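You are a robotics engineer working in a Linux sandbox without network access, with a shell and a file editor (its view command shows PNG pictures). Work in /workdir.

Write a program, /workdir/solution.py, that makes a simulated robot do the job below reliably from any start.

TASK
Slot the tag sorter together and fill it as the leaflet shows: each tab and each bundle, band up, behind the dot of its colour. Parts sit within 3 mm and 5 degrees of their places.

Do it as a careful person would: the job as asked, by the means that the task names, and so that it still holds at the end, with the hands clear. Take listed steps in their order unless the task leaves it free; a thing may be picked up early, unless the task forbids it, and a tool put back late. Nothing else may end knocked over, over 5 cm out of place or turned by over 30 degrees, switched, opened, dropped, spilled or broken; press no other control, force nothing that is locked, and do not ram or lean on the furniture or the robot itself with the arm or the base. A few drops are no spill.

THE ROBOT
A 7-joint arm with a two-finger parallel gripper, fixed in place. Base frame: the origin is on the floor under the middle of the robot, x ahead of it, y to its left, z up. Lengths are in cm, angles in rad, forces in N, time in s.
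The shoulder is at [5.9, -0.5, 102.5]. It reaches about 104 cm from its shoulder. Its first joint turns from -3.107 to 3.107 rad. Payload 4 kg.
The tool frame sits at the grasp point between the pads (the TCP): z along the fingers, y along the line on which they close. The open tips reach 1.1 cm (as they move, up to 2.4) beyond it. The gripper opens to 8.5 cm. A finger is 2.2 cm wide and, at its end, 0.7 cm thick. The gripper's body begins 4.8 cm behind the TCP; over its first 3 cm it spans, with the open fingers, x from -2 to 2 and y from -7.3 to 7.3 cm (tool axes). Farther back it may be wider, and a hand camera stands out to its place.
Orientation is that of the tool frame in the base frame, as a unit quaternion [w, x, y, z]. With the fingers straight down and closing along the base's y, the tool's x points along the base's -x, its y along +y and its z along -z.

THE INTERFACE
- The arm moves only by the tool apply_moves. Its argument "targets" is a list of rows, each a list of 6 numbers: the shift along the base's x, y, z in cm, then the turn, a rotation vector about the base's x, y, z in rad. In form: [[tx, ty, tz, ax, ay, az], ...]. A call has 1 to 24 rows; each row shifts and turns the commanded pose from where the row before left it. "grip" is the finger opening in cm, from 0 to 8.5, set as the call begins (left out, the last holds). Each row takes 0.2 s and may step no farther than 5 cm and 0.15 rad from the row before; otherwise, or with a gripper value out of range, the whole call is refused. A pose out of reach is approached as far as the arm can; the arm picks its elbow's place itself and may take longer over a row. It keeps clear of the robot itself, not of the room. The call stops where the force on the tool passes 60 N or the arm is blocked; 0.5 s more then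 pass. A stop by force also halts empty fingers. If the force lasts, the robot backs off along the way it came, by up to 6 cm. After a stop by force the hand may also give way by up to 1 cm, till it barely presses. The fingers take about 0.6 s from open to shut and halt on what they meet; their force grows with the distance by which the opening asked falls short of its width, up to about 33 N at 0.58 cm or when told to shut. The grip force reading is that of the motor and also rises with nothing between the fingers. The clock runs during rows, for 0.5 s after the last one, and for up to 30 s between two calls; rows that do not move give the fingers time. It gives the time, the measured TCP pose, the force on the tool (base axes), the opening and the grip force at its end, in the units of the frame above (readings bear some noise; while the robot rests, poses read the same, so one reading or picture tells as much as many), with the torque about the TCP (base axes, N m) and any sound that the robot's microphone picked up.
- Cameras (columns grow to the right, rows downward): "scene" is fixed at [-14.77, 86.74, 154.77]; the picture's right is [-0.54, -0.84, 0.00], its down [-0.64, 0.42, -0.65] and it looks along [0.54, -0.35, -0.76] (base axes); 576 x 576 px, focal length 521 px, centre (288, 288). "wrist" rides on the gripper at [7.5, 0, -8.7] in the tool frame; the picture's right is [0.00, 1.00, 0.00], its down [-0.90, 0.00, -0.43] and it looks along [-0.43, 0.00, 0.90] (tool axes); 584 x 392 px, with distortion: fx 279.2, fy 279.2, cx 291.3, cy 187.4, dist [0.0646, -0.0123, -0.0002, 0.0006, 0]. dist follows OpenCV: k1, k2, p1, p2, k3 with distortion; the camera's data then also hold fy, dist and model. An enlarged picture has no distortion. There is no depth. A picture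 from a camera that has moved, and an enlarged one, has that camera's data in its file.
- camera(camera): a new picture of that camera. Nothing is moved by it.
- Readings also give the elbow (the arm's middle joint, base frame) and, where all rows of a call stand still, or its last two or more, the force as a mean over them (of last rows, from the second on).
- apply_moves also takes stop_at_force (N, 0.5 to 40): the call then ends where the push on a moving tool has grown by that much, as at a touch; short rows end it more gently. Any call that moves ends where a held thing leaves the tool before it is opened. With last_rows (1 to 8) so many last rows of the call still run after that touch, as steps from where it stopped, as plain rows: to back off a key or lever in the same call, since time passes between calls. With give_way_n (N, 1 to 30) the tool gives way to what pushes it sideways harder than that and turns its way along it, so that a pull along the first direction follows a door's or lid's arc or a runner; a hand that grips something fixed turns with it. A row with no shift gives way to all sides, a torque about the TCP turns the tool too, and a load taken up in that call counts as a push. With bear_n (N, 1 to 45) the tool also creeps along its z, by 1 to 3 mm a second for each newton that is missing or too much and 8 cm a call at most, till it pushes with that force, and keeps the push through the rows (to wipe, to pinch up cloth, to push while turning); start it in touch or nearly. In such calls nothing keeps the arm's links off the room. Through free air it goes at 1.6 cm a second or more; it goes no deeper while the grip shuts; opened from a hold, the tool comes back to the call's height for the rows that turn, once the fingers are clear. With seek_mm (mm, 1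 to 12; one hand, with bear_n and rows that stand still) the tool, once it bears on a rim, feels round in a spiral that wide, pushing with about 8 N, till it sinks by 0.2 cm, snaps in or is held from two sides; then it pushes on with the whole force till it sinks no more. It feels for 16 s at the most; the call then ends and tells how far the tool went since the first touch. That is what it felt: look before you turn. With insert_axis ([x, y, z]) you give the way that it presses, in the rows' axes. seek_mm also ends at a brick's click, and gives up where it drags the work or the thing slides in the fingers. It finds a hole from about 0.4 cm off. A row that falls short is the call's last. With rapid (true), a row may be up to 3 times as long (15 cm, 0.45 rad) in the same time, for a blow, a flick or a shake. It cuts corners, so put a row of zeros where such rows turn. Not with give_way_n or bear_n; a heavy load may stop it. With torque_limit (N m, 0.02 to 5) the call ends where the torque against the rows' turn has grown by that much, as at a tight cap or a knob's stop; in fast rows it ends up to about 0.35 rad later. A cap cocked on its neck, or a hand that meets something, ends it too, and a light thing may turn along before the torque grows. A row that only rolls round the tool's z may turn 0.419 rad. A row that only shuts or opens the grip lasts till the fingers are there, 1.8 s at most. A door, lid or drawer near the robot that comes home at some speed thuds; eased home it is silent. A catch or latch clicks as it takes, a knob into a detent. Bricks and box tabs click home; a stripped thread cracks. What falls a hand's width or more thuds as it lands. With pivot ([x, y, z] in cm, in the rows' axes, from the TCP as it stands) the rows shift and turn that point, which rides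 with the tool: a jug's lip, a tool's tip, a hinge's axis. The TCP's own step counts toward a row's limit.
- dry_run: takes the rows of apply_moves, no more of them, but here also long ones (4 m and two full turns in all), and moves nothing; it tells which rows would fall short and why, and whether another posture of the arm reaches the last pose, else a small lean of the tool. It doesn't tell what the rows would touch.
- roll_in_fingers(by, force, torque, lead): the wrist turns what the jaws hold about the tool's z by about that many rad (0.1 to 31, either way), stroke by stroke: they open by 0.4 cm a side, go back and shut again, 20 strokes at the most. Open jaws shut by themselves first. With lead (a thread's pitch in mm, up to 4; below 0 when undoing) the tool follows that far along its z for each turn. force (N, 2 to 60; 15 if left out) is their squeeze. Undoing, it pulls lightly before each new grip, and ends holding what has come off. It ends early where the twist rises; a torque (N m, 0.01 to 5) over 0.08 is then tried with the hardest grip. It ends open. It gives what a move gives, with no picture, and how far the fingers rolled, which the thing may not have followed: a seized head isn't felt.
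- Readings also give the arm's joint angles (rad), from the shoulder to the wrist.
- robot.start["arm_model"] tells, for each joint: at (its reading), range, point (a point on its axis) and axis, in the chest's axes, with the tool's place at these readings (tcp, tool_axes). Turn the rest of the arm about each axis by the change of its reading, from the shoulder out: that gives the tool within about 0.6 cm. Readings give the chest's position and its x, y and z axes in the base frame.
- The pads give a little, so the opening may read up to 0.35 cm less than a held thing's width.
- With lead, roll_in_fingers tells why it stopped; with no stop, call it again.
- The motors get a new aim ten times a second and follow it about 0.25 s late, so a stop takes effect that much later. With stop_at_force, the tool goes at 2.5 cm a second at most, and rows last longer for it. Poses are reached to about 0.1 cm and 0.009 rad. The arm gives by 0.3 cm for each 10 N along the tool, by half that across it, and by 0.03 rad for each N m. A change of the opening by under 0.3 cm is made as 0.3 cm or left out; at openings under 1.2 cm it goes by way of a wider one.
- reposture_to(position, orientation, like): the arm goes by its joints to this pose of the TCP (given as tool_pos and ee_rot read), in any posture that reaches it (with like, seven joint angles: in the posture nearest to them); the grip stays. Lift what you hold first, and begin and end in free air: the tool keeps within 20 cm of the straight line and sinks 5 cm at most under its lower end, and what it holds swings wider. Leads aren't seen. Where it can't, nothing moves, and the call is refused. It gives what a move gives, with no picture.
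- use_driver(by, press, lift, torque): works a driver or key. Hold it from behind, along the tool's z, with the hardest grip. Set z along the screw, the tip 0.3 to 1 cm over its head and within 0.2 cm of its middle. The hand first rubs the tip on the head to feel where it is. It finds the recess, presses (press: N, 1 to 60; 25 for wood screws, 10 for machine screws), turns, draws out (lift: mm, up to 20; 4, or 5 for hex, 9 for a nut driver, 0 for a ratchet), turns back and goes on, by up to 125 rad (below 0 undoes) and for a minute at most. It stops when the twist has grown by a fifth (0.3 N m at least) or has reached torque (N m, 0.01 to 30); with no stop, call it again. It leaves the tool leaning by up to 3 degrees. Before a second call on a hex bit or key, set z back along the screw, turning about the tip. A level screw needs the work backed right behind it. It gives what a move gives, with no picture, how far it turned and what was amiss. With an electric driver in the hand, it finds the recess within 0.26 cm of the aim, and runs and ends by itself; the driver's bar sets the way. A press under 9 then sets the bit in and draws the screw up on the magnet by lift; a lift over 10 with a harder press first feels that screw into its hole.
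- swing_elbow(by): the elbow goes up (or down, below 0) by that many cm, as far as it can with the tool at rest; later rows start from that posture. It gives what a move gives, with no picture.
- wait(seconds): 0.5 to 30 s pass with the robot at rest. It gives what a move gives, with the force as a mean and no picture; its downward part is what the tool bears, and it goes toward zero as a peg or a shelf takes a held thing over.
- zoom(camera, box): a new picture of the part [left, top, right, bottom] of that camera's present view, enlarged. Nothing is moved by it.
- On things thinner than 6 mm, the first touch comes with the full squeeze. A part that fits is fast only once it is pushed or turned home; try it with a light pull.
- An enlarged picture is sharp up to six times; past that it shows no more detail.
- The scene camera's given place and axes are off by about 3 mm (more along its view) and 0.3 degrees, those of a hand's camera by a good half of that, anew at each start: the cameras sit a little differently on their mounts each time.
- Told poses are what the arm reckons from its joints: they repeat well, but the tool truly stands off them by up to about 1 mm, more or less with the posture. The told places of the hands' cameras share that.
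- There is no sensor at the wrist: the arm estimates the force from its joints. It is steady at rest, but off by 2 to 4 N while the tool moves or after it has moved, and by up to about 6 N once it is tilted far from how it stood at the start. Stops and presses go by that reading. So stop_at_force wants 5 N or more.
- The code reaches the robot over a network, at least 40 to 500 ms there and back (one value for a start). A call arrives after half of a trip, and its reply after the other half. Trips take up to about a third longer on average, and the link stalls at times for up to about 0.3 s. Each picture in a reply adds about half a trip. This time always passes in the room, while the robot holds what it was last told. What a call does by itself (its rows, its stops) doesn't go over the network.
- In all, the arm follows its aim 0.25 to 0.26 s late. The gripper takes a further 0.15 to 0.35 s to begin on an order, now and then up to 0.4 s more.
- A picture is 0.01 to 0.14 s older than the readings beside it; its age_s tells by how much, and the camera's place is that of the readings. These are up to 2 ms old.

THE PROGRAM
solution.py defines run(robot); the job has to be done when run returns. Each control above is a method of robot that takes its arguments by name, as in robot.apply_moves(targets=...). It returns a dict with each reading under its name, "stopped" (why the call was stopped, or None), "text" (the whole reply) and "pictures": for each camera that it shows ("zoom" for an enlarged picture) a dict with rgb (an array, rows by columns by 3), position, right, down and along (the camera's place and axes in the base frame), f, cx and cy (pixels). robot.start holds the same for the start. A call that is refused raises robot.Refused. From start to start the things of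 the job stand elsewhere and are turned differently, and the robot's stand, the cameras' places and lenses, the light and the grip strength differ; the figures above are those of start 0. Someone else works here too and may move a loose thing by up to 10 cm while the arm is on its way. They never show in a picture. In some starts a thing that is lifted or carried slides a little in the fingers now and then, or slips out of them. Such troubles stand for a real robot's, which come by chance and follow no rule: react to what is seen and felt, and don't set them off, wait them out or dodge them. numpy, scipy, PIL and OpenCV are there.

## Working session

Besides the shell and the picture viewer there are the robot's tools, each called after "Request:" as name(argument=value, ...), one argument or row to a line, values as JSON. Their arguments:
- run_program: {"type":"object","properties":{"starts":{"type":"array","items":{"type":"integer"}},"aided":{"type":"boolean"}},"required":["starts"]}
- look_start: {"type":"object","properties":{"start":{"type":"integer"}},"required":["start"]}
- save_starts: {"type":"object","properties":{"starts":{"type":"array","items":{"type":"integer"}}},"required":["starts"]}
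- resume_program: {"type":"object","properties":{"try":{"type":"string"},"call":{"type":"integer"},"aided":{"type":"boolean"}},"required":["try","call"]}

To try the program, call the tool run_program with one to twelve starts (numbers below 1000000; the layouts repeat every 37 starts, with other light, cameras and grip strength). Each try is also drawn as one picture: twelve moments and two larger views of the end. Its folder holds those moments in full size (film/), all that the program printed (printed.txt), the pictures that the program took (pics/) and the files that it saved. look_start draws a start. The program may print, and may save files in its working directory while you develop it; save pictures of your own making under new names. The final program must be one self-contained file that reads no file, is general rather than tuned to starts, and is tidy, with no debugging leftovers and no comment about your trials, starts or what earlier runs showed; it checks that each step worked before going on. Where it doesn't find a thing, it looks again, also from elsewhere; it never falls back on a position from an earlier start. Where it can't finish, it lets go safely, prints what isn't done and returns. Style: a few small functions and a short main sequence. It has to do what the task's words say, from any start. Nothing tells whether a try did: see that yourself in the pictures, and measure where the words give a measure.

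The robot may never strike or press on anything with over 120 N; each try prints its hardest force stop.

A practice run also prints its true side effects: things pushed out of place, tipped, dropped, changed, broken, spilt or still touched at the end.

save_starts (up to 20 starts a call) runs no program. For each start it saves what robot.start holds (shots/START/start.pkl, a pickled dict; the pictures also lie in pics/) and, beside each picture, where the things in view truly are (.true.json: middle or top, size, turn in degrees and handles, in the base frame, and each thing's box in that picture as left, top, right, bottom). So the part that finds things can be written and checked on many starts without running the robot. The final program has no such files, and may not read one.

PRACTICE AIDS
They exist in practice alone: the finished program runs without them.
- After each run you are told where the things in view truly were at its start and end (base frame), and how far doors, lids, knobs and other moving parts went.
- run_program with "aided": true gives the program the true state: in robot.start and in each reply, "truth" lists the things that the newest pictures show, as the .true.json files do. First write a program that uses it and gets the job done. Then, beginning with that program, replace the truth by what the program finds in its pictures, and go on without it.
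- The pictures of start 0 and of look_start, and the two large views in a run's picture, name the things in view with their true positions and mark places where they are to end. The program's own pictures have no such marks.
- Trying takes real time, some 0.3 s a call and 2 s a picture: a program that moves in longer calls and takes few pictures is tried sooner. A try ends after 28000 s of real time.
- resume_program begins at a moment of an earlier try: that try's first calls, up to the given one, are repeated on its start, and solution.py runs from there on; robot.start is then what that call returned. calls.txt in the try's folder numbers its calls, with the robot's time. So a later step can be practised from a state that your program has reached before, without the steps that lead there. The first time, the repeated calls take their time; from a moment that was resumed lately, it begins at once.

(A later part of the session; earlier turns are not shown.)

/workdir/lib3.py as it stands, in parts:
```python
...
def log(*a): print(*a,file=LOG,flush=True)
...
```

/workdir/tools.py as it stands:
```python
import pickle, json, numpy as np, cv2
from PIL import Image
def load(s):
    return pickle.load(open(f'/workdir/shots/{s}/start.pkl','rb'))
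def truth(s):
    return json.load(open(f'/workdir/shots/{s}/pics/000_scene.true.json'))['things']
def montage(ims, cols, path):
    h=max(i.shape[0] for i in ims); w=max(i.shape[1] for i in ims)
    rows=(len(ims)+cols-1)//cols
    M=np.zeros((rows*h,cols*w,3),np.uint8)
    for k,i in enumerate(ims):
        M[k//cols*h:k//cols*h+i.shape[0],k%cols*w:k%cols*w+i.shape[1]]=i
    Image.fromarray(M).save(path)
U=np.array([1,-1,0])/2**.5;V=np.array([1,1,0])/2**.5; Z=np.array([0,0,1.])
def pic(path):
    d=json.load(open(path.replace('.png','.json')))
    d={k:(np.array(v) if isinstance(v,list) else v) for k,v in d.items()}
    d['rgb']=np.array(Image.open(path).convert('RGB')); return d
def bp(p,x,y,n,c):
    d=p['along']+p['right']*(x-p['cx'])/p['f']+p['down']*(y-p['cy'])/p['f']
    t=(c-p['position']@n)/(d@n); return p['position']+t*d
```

View /workdir/tmp/m1.png

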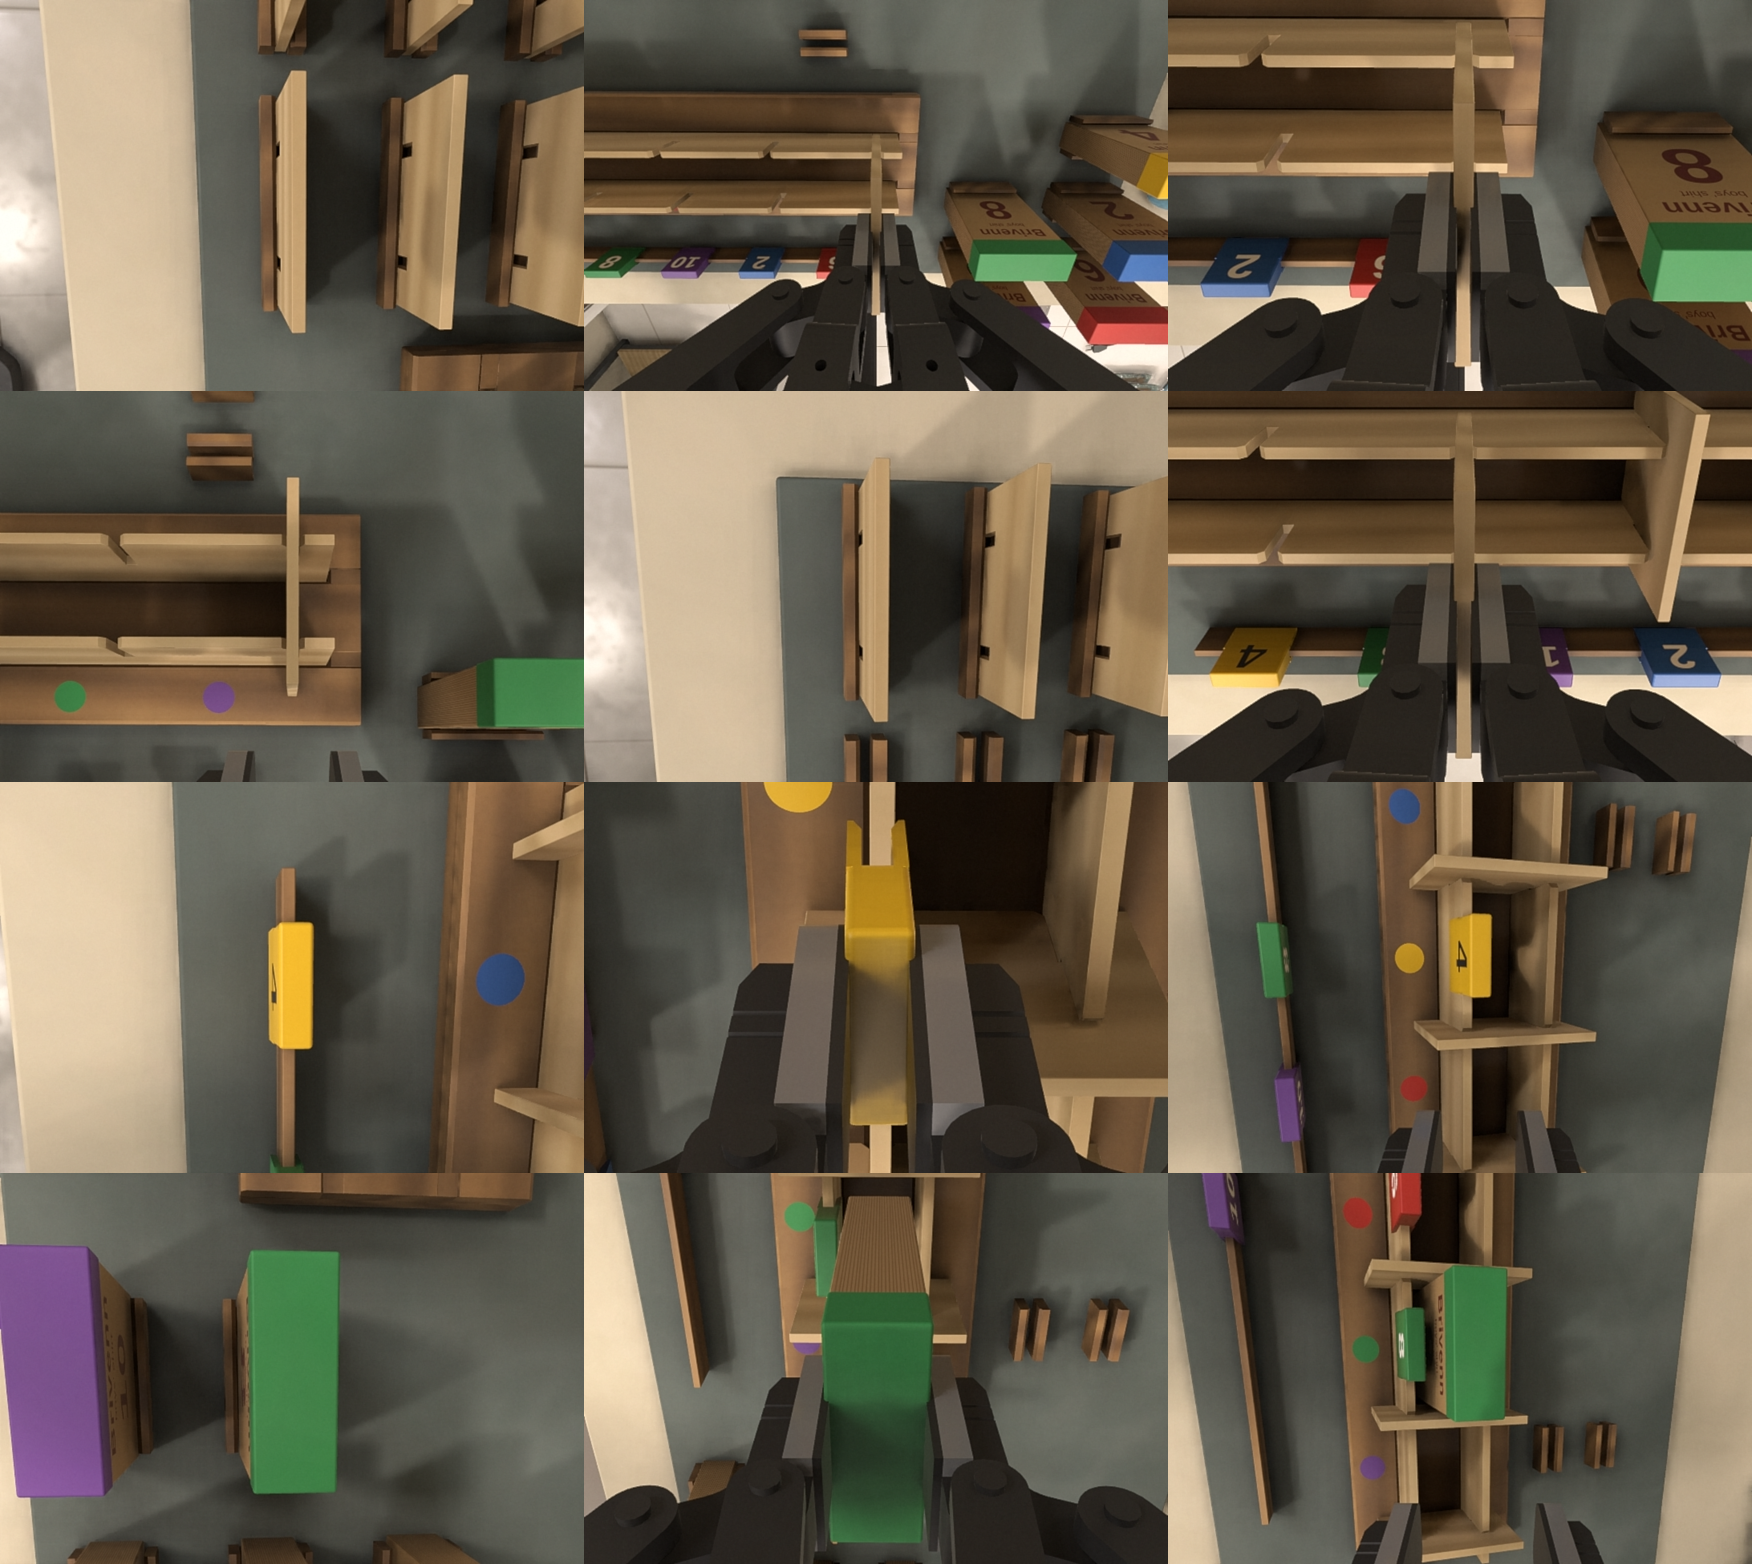

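```bash
cd /workdir && grep -h -i -E "SLID|SLIPPED|LOST" runs/01[01]_start2/log.txt runs/009_start[28]/printed.txt 2>/dev/null | cut -c1-190 | head -30; grep -h "^grip" runs/011_start2/log.txt | cut -c1-70 | head -20; python3 - <<'E'
from tools import *
s=load(0); print(s.keys()); print(s['arm_model'].keys()); 
for j in s['arm_model']['joints']: print(j)
print(set(tuple(np.round(load(i)['arm_model']['joints'][1]['point'],0)) for i in range(40)))
print(set(tuple(load(i)['chest position']) for i in range(40)))
print(np.array([np.r_[load(i)['pictures']['scene']['position'],load(i)['pictures']['scene']['f']] for i in range(40)]).round().std(0))
print(np.array([load(i)['tool_pos'] for i in range(40)]).min(0),np.array([load(i)['tool_pos'] for i in range(40)]).max(0))
E
```

```text
SLID 59.5 long wall [0.03 0.02 2.74] -> [0.04 3.98 2.73] -45.0 0 0.4 tool [ 0.01  8.04 79.84]
SLID 60.7 long wall [0.07 0.03 2.73] -> [0.07 3.99 3.43] -45.0 0 0.4 tool [ 0.04  8.02 80.53]
SLID 61.8 long wall [-0.03  0.02  2.7 ] -> [0.04 3.91 5.3 ] -45.0 0 0.4 tool [ 0.01  8.1  82.4 ]
SLID 62.7 long wall [-0.03 -0.    2.73] -> [0.05 3.89 5.63] -45.0 0 0.4 tool [ 0.02  8.13 82.73]
SLID 86.5 long wall [0.   0.04 2.75] -> [-0.   -0.8   4.52] -45.0 5 0.4 tool [-0.01 -1.77 82.62]
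SLID 86.5 long wall [-0.   -0.8   4.52] -> [-0.06 -0.01  2.72] -45.0 0 0.4 tool [-0.01 -1.77 82.62]
SLID 87.5 long wall [-0.06 -0.01  2.72] -> [ 0.   -0.79  4.52] -45.0 5 0.4 tool [-0.01 -1.77 82.62]
SLID 87.5 long wall [ 0.   -0.79  4.52] -> [-0.06 -0.01  2.72] -45.0 0 0.4 tool [-0.01 -1.77 82.62]
SLID 89.7 long wall [-0.06 -0.01  2.72] -> [ 0.1  -0.82  4.33] -45.0 5 0.4 tool [ 0.08 -1.72 82.43]
SLID 89.7 long wall [ 0.1  -0.82  4.33] -> [-0.04  0.02  2.73] -45.0 0 0.4 tool [ 0.08 -1.72 82.43]
SLID 91.9 long wall [-0.04  0.02  2.73] -> [ 0.1  -0.97  4.35] -45.0 2 0.4 tool [ 0.01 -1.5  82.45]
SLID 91.9 long wall [ 0.1  -0.97  4.35] -> [-0.03  0.02  2.75] -45.0 0 0.4 tool [ 0.01 -1.5  82.45]
SLID 104.0 divider [0.06 0.01 3.33] -> [0.06 4.25 3.31] -45.0 0 0.4 tool [-24.72  -9.33  80.73]
SLID 105.1 divider [ 0.04 -0.04  3.27] -> [0.04 4.2  3.75] -45.0 0 0.4 tool [-24.73  -9.28  81.17]
SLID 106.2 divider [ 0.09 -0.03  3.34] -> [0.09 3.92 5.86] -45.0 0 0.4 tool [-24.69  -9.04  83.24]
SLID 118.1 divider [-0.07  0.02  3.26] -> [-0.41 -0.06  2.76] -135.0 27 0.4 tool [16.49  0.99 82.57]
SLID 132.9 divider [-0.03  0.    3.44] -> [-0.09  4.31  3.4 ] -45.0 0 0.4 tool [-24.87  -4.86  80.84]
SLID 134.1 divider [-0.1  -0.09  3.5 ] -> [-0.08  4.3   3.86] -45.0 0 0.4 tool [-24.86  -4.84  81.3 ]
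SLID 135.2 divider [-0.08 -0.    3.48] -> [-0.    4.02  5.99] -45.0 0 0.4 tool [-24.77  -4.6   83.38]
SLID 144.9 divider [-0.09 -0.03  3.42] -> [-0.46 -0.01  3.07] -135.0 16 0.4 tool [ 9.79  0.91 83.68]
SLIPPED OUT divider [-0.18  1.05  1.74]
SLID 174.4 divider [-0.25 -0.88  5.12] -> [-0.3 -1.   4.6] -45.0 1 0.0 tool [-25.     0.4   82.01]
SLIPPED OUT divider [-0.15  1.04  1.21]
SLID 185.3 divider [-0.2  -0.99  5.03] -> [-0.17  3.4   5.05] -45.0 0 0.0 tool [-33.62  -8.44  82.44]
SLID 186.8 divider [-0.2  -0.99  5.03] -> [-0.24 -1.    4.58] -45.0 0 0.0 tool [-33.64  -8.44  81.99]
SLID 186.8 divider [-0.24 -1.    4.58] -> [-0.21  3.39  4.61] -45.0 0 0.0 tool [-33.64  -8.44  81.99]
SLIPPED OUT divider [-0.16  0.97  1.19]
SLID 195.4 divider [-0.11 -0.71  5.15] -> [-0.16  3.46  5.15] -45.0 0 0.0 tool [-33.6   -8.5   82.55]
SLID 196.9 divider [-0.13 -0.75  5.12] -> [-0.19  3.42  5.13] -45.0 0 0.0 tool [-33.63  -8.47  82.52]
SLIPPED OUT divider [-0.15  0.94  1.72]
grip long wall 0 0 dz 0.00 [ 0.49 -0.35  0.3 ] [0.04, 0.0, 0.5] 0.4 23
grip long wall 0 0 dz -0.01 [ 0.35 -0.64  0.2 ] [-0.04, 0.05, 0.3] 0.4
grip divider 0 0 dz -0.03 [-0.64 -0.35 -0.3 ] [0.02, -0.05, 0.13] 0.4 
grip divider 0 0 dz -0.03 [ 0.   -0.42  0.  ] [0.18, -0.01, 0.44] 0.4 
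grip divider 0 0 dz -0.05 [-0.07  0.49  0.  ] [-0.04, -0.04, 0.26] 0.4
grip divider 0 0 dz 0.03 [-0.49  0.64  0.  ] [-0.1, -0.03, 0.29] 0.4 2
grip divider 0 0 dz 0.03 [ 0.49 -0.64 -1.1 ] [0.32, -0.07, 0.18] 0.4 2
grip divider 0 0 dz -0.01 [ 0.   -0.14  0.  ] [-0.06, -0.05, 0.23] 0.4
grip yellow size tab 0 0 dz -0.04 [-0.14  0.14  0.1 ] [-0.08, 0.13, 0.
grip green size tab 0 0 dz -0.04 [-0.14 -0.14  0.2 ] [0.2, -0.12, 0.32
grip blue size tab 0 0 dz 0.00 [-0.35  0.49  0.2 ] [-0.12, -0.02, -0.0
grip red size tab 0 0 dz -0.07 [ 0.07 -0.64  0.5 ] [-0.06, 0.05, 0.21]
grip green tag bundle 0 0 dz -0.04 [0.28 0.   0.1 ] [-0.05, 0.07, 0.21
grip red tag bundle 0 0 dz 0.00 [0.78 0.64 0.1 ] [-0.11, -0.12, 0.12] 
grip blue tag bundle 0 0 dz 0.00 [-0.14  0.14 -0.1 ] [-0.04, -0.16, 0.
grip yellow tag bundle 0 0 dz -0.01 [-0.85  0.42  0.2 ] [-0.24, -0.11,
dict_keys(['stopped', 'text', 'time_s', 'tool_pos', 'ee_rot', 'force', 'moment', 'grip_width', 'finger_force', 'joint angles', 'elbow', 'chest position', 'chest axes', 'pictures', 'arm_model'])
dict_keys(['at', 'range', 'point', 'axis', 'slides', 'tcp', 'tool_axes'])Traceback (most recent call last):
  File "<stdin>", line 3, in <module>
KeyError: 'joints'
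```

```bash
cd /workdir && python3 - <<'E'
from tools import *
ims=[]
for s in range(40):
    p=load(s)['pictures']['scene']; t=truth(s)
    w=[np.array(x['centre']) for x in t if x['name']=='long wall']
    c=np.mean(w,0)-10*V; d=c-p['position']; z=d@p['along']
    x=p['cx']+p['f']*(d@p['right'])/z; y=p['cy']+p['f']*(d@p['down'])/z
    ims.append(cv2.getRectSubPix(p['rgb'],(170,330),(float(x),float(y))))
montage(ims,10,'tmp/m1.png')
E
```

```text
(no output)
```

View /workdir/tmp/m1.png

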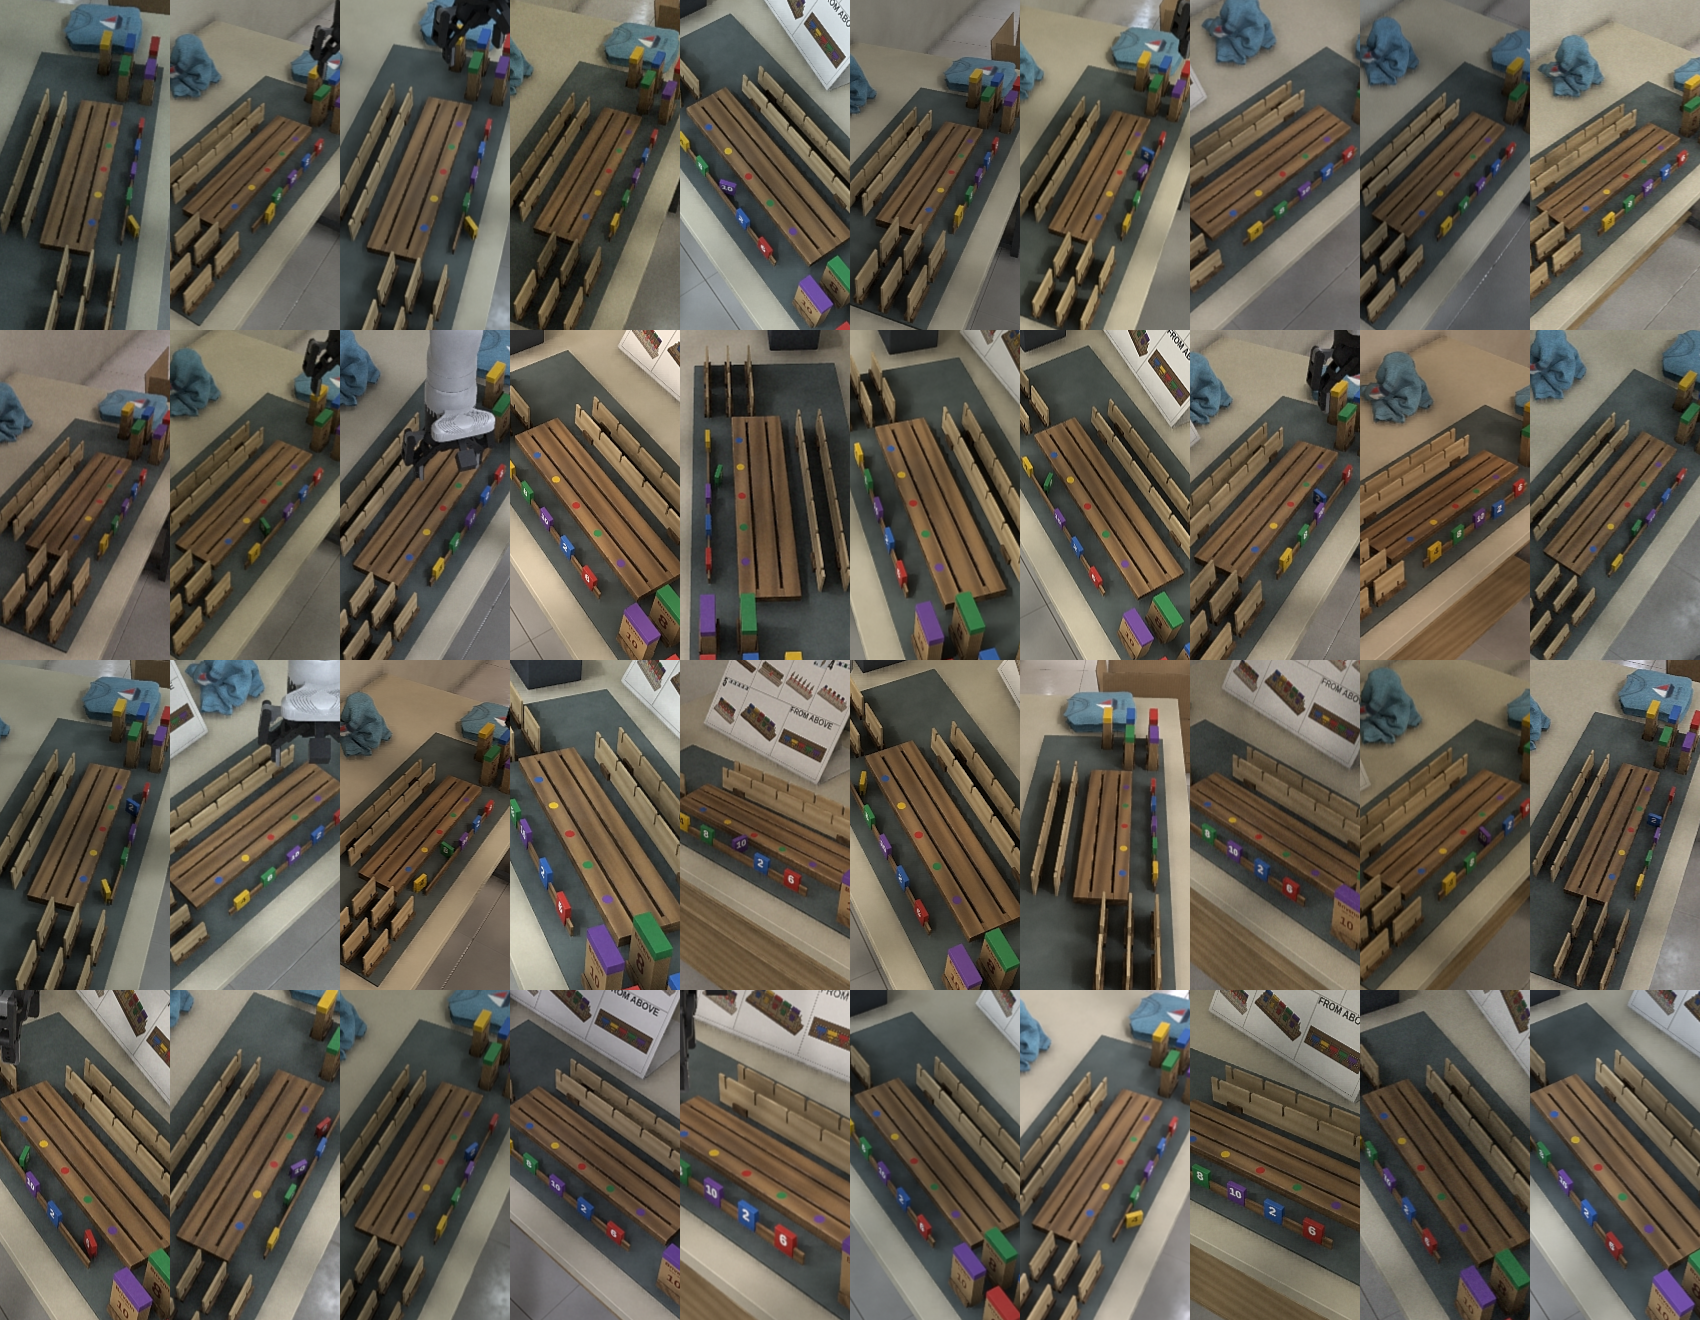

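```bash
cd /workdir && python3 - <<'E'
from tools import *
np.set_printoptions(precision=2,suppress=True,linewidth=150)
s=load(0); m=s['arm_model']; print({k:np.array(v) for k,v in m.items() if k in('range','point','axis')})
print(set(tuple(np.round(load(i)['arm_model']['point'][1],0)) for i in range(40)))
print(set(tuple(load(i)['chest position']) for i in range(40)))
print(np.array([load(i)['tool_pos'] for i in range(40)]).min(0),np.array([load(i)['tool_pos'] for i in range(40)]).max(0))
print(set(tuple(np.round(load(i)['ee_rot'],1)) for i in range(40)))
print(set(round(x['centre'][2],1) for i in range(40) for x in truth(i) if x['name']=='long wall'))
E
grep -h -i -E "SLID|SLIPPED|LOST" runs/011_start2/log.txt | awk '{print}' | cut -c1-150 | grep -v -E "\-> \[ ?-?[0-9.]+ +-?[34]\.[0-9]* " | head -20
```

```text
{'range': array([[-3.05,  3.05],
       [-2.2 ,  2.2 ],
       [-3.05,  3.05],
       [ 0.03,  2.53],
       [-3.05,  3.05],
       [-2.04,  2.04],
       [-3.05,  3.05]]), 'point': array([[  6.  ,   0.  , -12.84],
       [  5.87,  -0.52,   0.  ],
       [ 13.29,  -2.96,  19.55],
       [ 20.52,  -4.25,  39.27],
       [ 35.32,   8.24,  31.53],
       [ 43.  ,  14.33,  27.51],
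       [ 43.  ,  14.36,  10.76]]), 'axis': array([[ 0.  ,  0.  ,  1.  ],
       [ 0.23,  0.97,  0.  ],
       [-0.36,  0.09, -0.93],
       [-0.51,  0.82,  0.27],
       [-0.73, -0.57,  0.38],
       [-0.62,  0.78,  0.  ],
       [-0.  , -0.  ,  1.  ]])}
{(np.float64(6.0), np.float64(-1.0), np.float64(0.0)), (np.float64(7.0), np.float64(-0.0), np.float64(0.0)), (np.float64(6.0), np.float64(-0.0), np.float64(0.0))}
{(-0.01, -0.0, 102.48), (-0.02, -0.01, 102.47), (-0.0, 0.0, 102.5), (-0.01, -0.01, 102.49), (-0.0, -0.01, 102.48), (-0.0, 0.0, 102.49), (-0.0, -0.02, 102.49), (0.0, 0.02, 102.48), (0.03, -0.0, 102.46), (0.0, 0.01, 102.45), (0.01, 0.01, 102.48), (0.01, 0.01, 102.46), (-0.01, 0.01, 102.48), (-0.02, -0.0, 102.48), (0.0, 0.03, 102.47), (-0.01, -0.0, 102.5), (-0.0, -0.0, 102.48), (-0.0, 0.0, 102.47), (-0.0, 0.01, 102.49), (-0.01, -0.01, 102.48), (-0.01, -0.01, 102.47), (-0.01, 0.0, 102.49), (0.01, 0.0, 102.5), (0.01, -0.01, 102.48), (0.0, -0.02, 102.48), (-0.01, 0.02, 102.48), (0.01, 0.02, 102.48), (0.0, 0.01, 102.48)}
[-5.73 -1.46 98.67] [ 55.19  46.14 109.25]
{(np.float64(0.0), np.float64(0.0), np.float64(1.0), np.float64(0.0))}
{77.1}
SLID 193.3 divider [-0.    0.01  3.47] -> [-0.05 -0.04  4.05] -135.0 0 0.4 tool [-3.31 -0.03 87.95]
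SLID 392.0 red tag bundle [0.02 0.02 4.92] -> [ 0.09 -0.01  5.32] -45.0 0 2.0 tool [-0.03  0.07 93.92]
SLID 447.6 yellow tag bundle [0.04 0.01 4.87] -> [-2.82 -0.01  1.12] 135.0 101 2.0 tool [-6.6   0.07 94.01]
```

```bash
cd /workdir && python3 - <<'E'
from tools import *
import matplotlib; matplotlib.use('Agg'); import matplotlib.pyplot as plt
fig,ax=plt.subplots(1,2,figsize=(16,8))
cols={'blue':'b','yellow':'y','red':'r','green':'g','purple':'m','wood':'brown','mat':'c','wall':'orange','table':'k'}
for s in range(40):
  for cam in ('scene','wrist'):
    p=load(s)['pictures'][cam]; t=truth(s)
    w=[np.array(x['centre']) for x in t if x['name']=='long wall']
    c=np.mean(w,0)-10*V; c[2]=0
    def col(u,v,z):
        d=c+u*U+v*V+z*Z-p['position']; zz=d@p['along']; a=(d@p['right'])/zz; b=(d@p['down'])/zz
        if cam=='wrist':
            r2=a*a+b*b; k=1+.0646*r2-.0123*r2*r2; a*=k;b*=k
        x=p['cx']+p['f']*a; y=p['cy']+p['f']*b
        if not(5<x<570 and 5<y<(570 if cam=='scene' else 205)) or zz<0: return None
        return p['rgb'][int(y)-3:int(y)+5,int(x)-3:int(x)+5].reshape(-1,3).astype(float)
    def lc(c): l=np.log(c+8); return np.stack([l[...,0]-l[...,1],(l[...,0]+l[...,1])/2-l[...,2]],-1)
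    wood=col(0,0,76.4)
    if wood is None: continue
    w0=lc(np.median(wood,0))
    items=[(n,col(-13.2+6.6*k,-3.9,76.4),1) for k,n in enumerate(['blue','yellow','red','green','purple'])]
    items+=[(n,col(u,v,83.6),0) for n,u,v in (('purple',25.2,-9.5),('green',25.2,-3.9),('red',33.85,-9.5),('blue',33.85,-3.9),('yellow',33.85,1.75))]
    items+=[('wood',wood,0),('mat',col(25,12,74.6),0),('wall',col(0,12,78.5),0),('table',col(0,-16,74.6),0)]
    for n,px,dot in items:
        if px is None: continue
        l=lc(px)
        if dot: q=np.median(l[np.argsort(-np.linalg.norm(l-w0,axis=1))[:6]],0)
        else: q=np.median(l,0)
        ax[0].plot(*q,'.' if dot else 'x',color=cols[n]); ax[1].plot(*(q-w0),'.' if dot else 'x',color=cols[n])
for a in ax: a.grid(); a.set_aspect('equal')
plt.tight_layout(); plt.savefig('tmp/m1.png',dpi=80)
E
```

```text
Traceback (most recent call last):
  File "<stdin>", line 2, in <module>
ModuleNotFoundError: No module named 'matplotlib'
```

View /workdir/tmp/m1.png

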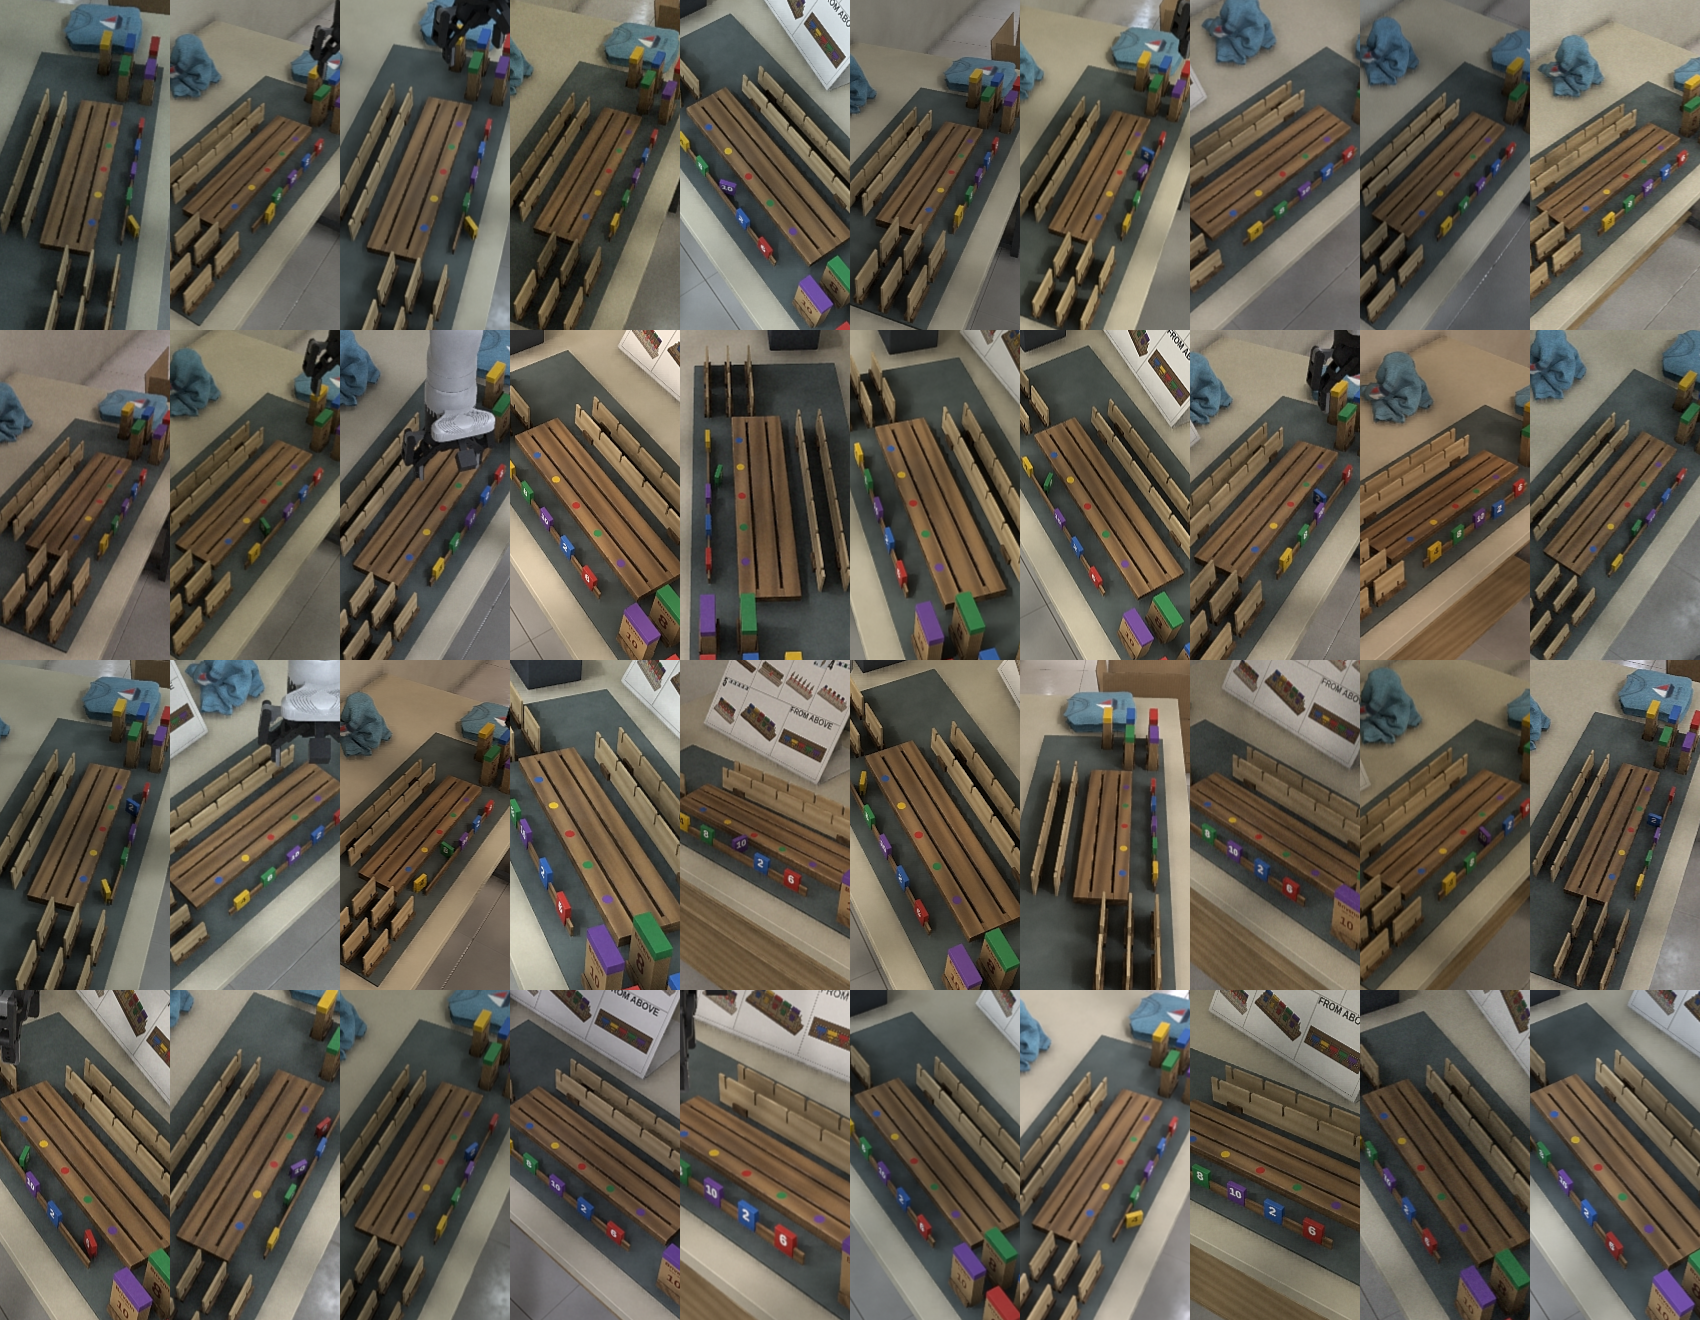

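```bash
cd /workdir && cat > tmp/col.py <<'E'
import sys; sys.path.insert(0,'/workdir')
from tools import *
from collections import defaultdict
np.set_printoptions(precision=2,suppress=True,linewidth=150)
A=defaultdict(list)
for s in range(40):
  for cam in ('scene','wrist'):
    p=load(s)['pictures'][cam]; t=truth(s)
    w=[np.array(x['centre']) for x in t if x['name']=='long wall']
    c=np.mean(w,0)-10*V; c[2]=0
    def col(u,v,z,h=3):
        d=c+u*U+v*V+z*Z-p['position']; zz=d@p['along']; a=(d@p['right'])/zz; b=(d@p['down'])/zz
        if cam=='wrist':
            r2=a*a+b*b; k=1+.0646*r2-.0123*r2*r2; a*=k;b*=k
            if r2>1.3: return None
        x=p['cx']+p['f']*a; y=p['cy']+p['f']*b
        if not(5<x<570 and 5<y<(570 if cam=='scene' else 205)) or zz<0: return None
        return p['rgb'][int(y)-h:int(y)+h+2,int(x)-h:int(x)+h+2].reshape(-1,3).astype(float)
    def lc(c): l=np.log(c+8); return np.stack([l[...,0]-l[...,1],(l[...,0]+l[...,1])/2-l[...,2],l.mean(-1)],-1)
    wood=col(0,0,76.4)
    if wood is None: continue
    w0=lc(np.median(wood,0))
    items=[(n+' dot',col(-13.2+6.6*k,-3.9,76.4),1) for k,n in enumerate(['blue','yellow','red','green','purple'])]
    items+=[(n,col(u,v,83.6,1),0) for n,u,v in (('purple',25.2,-9.5),('green',25.2,-3.9),('red',33.85,-9.5),('blue',33.85,-3.9),('yellow',33.85,1.75))]
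    items+=[('wood',wood,0),('mat',col(25,12,74.6),0),('wall',col(0,12,78.5,0),0),('table',col(0,-16,74.6),0)]
    for n,px,dot in items:
        if px is None: continue
        l=lc(px)
        if dot: q=np.median(l[np.argsort(-np.linalg.norm((l-w0)[:,:2],axis=1))[:5]],0)
        else: q=np.median(l,0)
        A[cam,n].append(np.r_[q,q-w0])
for k in sorted(A):
    a=np.array(A[k]); print('%-22s'%(k,),len(a),*['%5.2f..%5.2f |'%tuple(np.percentile(a[:,j],[6,94])) for j in range(6)])
E
python3 tmp/col.py
```

```text
('scene', 'blue')      40 -0.52..-0.33 | -0.81..-0.58 |  4.30.. 4.75 | -0.75..-0.62 | -1.22..-1.05 |  0.00.. 0.31 |
('scene', 'blue dot')  40 -0.51..-0.27 | -0.80..-0.55 |  4.22.. 4.68 | -0.73..-0.53 | -1.22..-1.01 | -0.06.. 0.22 |
('scene', 'green')     40 -0.75..-0.53 |  0.05.. 0.24 |  4.03.. 4.58 | -0.97..-0.81 | -0.34..-0.26 | -0.23.. 0.17 |
('scene', 'green dot') 40 -0.80..-0.33 |  0.05.. 0.32 |  4.18.. 4.54 | -1.03..-0.59 | -0.36..-0.17 | -0.15.. 0.12 |
('scene', 'mat')       40 -0.13.. 0.02 | -0.08.. 0.13 |  4.20.. 4.64 | -0.33..-0.26 | -0.47..-0.38 | -0.12.. 0.22 |
('scene', 'purple')    40  0.29.. 0.40 | -0.53..-0.31 |  4.38.. 4.81 |  0.07.. 0.13 | -0.94..-0.79 |  0.07.. 0.38 |
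('scene', 'purple dot') 40  0.05.. 0.41 | -0.53..-0.14 |  4.30.. 4.74 | -0.16.. 0.14 | -0.94..-0.56 | -0.04.. 0.28 |
('scene', 'red')       40  0.84.. 1.05 |  0.45.. 0.66 |  4.23.. 4.63 |  0.64.. 0.80 |  0.06.. 0.17 | -0.12.. 0.18 |
('scene', 'red dot')   40  0.77.. 1.11 |  0.46.. 0.77 |  4.10.. 4.51 |  0.55.. 0.85 |  0.12.. 0.25 | -0.18.. 0.05 |
('scene', 'table')     40 -0.01.. 0.09 |  0.07.. 0.25 |  4.87.. 5.25 | -0.21..-0.18 | -0.33..-0.24 |  0.53.. 0.83 |
('scene', 'wall')      40  0.10.. 0.21 |  0.26.. 0.47 |  4.27.. 4.89 | -0.11..-0.06 | -0.17.. 0.00 | -0.01.. 0.48 |
('scene', 'wood')      40  0.19.. 0.29 |  0.36.. 0.54 |  4.18.. 4.63 | -0.01.. 0.01 | -0.01.. 0.01 | -0.00.. 0.00 |
('scene', 'yellow')    40  0.14.. 0.24 |  0.73.. 1.38 |  4.42.. 4.94 | -0.07..-0.02 |  0.32.. 0.86 |  0.06.. 0.52 |
('scene', 'yellow dot') 40  0.13.. 0.28 |  1.01.. 1.45 |  4.29.. 4.89 | -0.06..-0.01 |  0.61.. 0.96 | -0.09.. 0.42 |
('wrist', 'blue dot')  10 -0.54..-0.42 | -0.80..-0.64 |  4.37.. 4.70 | -0.78..-0.72 | -1.24..-1.18 | -0.07.. 0.19 |
('wrist', 'green dot') 12 -0.82..-0.67 |  0.06.. 0.25 |  4.28.. 4.49 | -1.02..-0.94 | -0.34..-0.30 | -0.11.. 0.08 |
('wrist', 'purple')    1  0.41.. 0.41 | -0.36..-0.36 |  4.59.. 4.59 |  0.12.. 0.12 | -0.91..-0.91 |  0.27.. 0.27 |
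('wrist', 'purple dot') 9  0.31.. 0.42 | -0.53..-0.36 |  4.50.. 4.63 |  0.11.. 0.14 | -0.92..-0.88 |  0.07.. 0.31 |
('wrist', 'red dot')   14  1.01.. 1.15 |  0.59.. 0.77 |  4.22.. 4.53 |  0.81.. 0.86 |  0.17.. 0.21 | -0.17..-0.01 |
('wrist', 'table')     12 -0.01.. 0.11 |  0.09.. 0.26 |  5.00.. 5.32 | -0.21..-0.19 | -0.33..-0.30 |  0.59.. 0.79 |
('wrist', 'wall')      3  0.15.. 0.19 |  0.39.. 0.42 |  4.37.. 4.83 | -0.10..-0.09 | -0.12..-0.06 |  0.14.. 0.51 |
('wrist', 'wood')      14  0.20.. 0.32 |  0.41.. 0.57 |  4.24.. 4.63 | -0.00.. 0.01 | -0.01.. 0.02 | -0.00.. 0.00 |
('wrist', 'yellow dot') 14  0.16.. 0.27 |  1.31.. 1.54 |  4.53.. 4.88 | -0.06..-0.04 |  0.90.. 1.00 |  0.18.. 0.37 |
```

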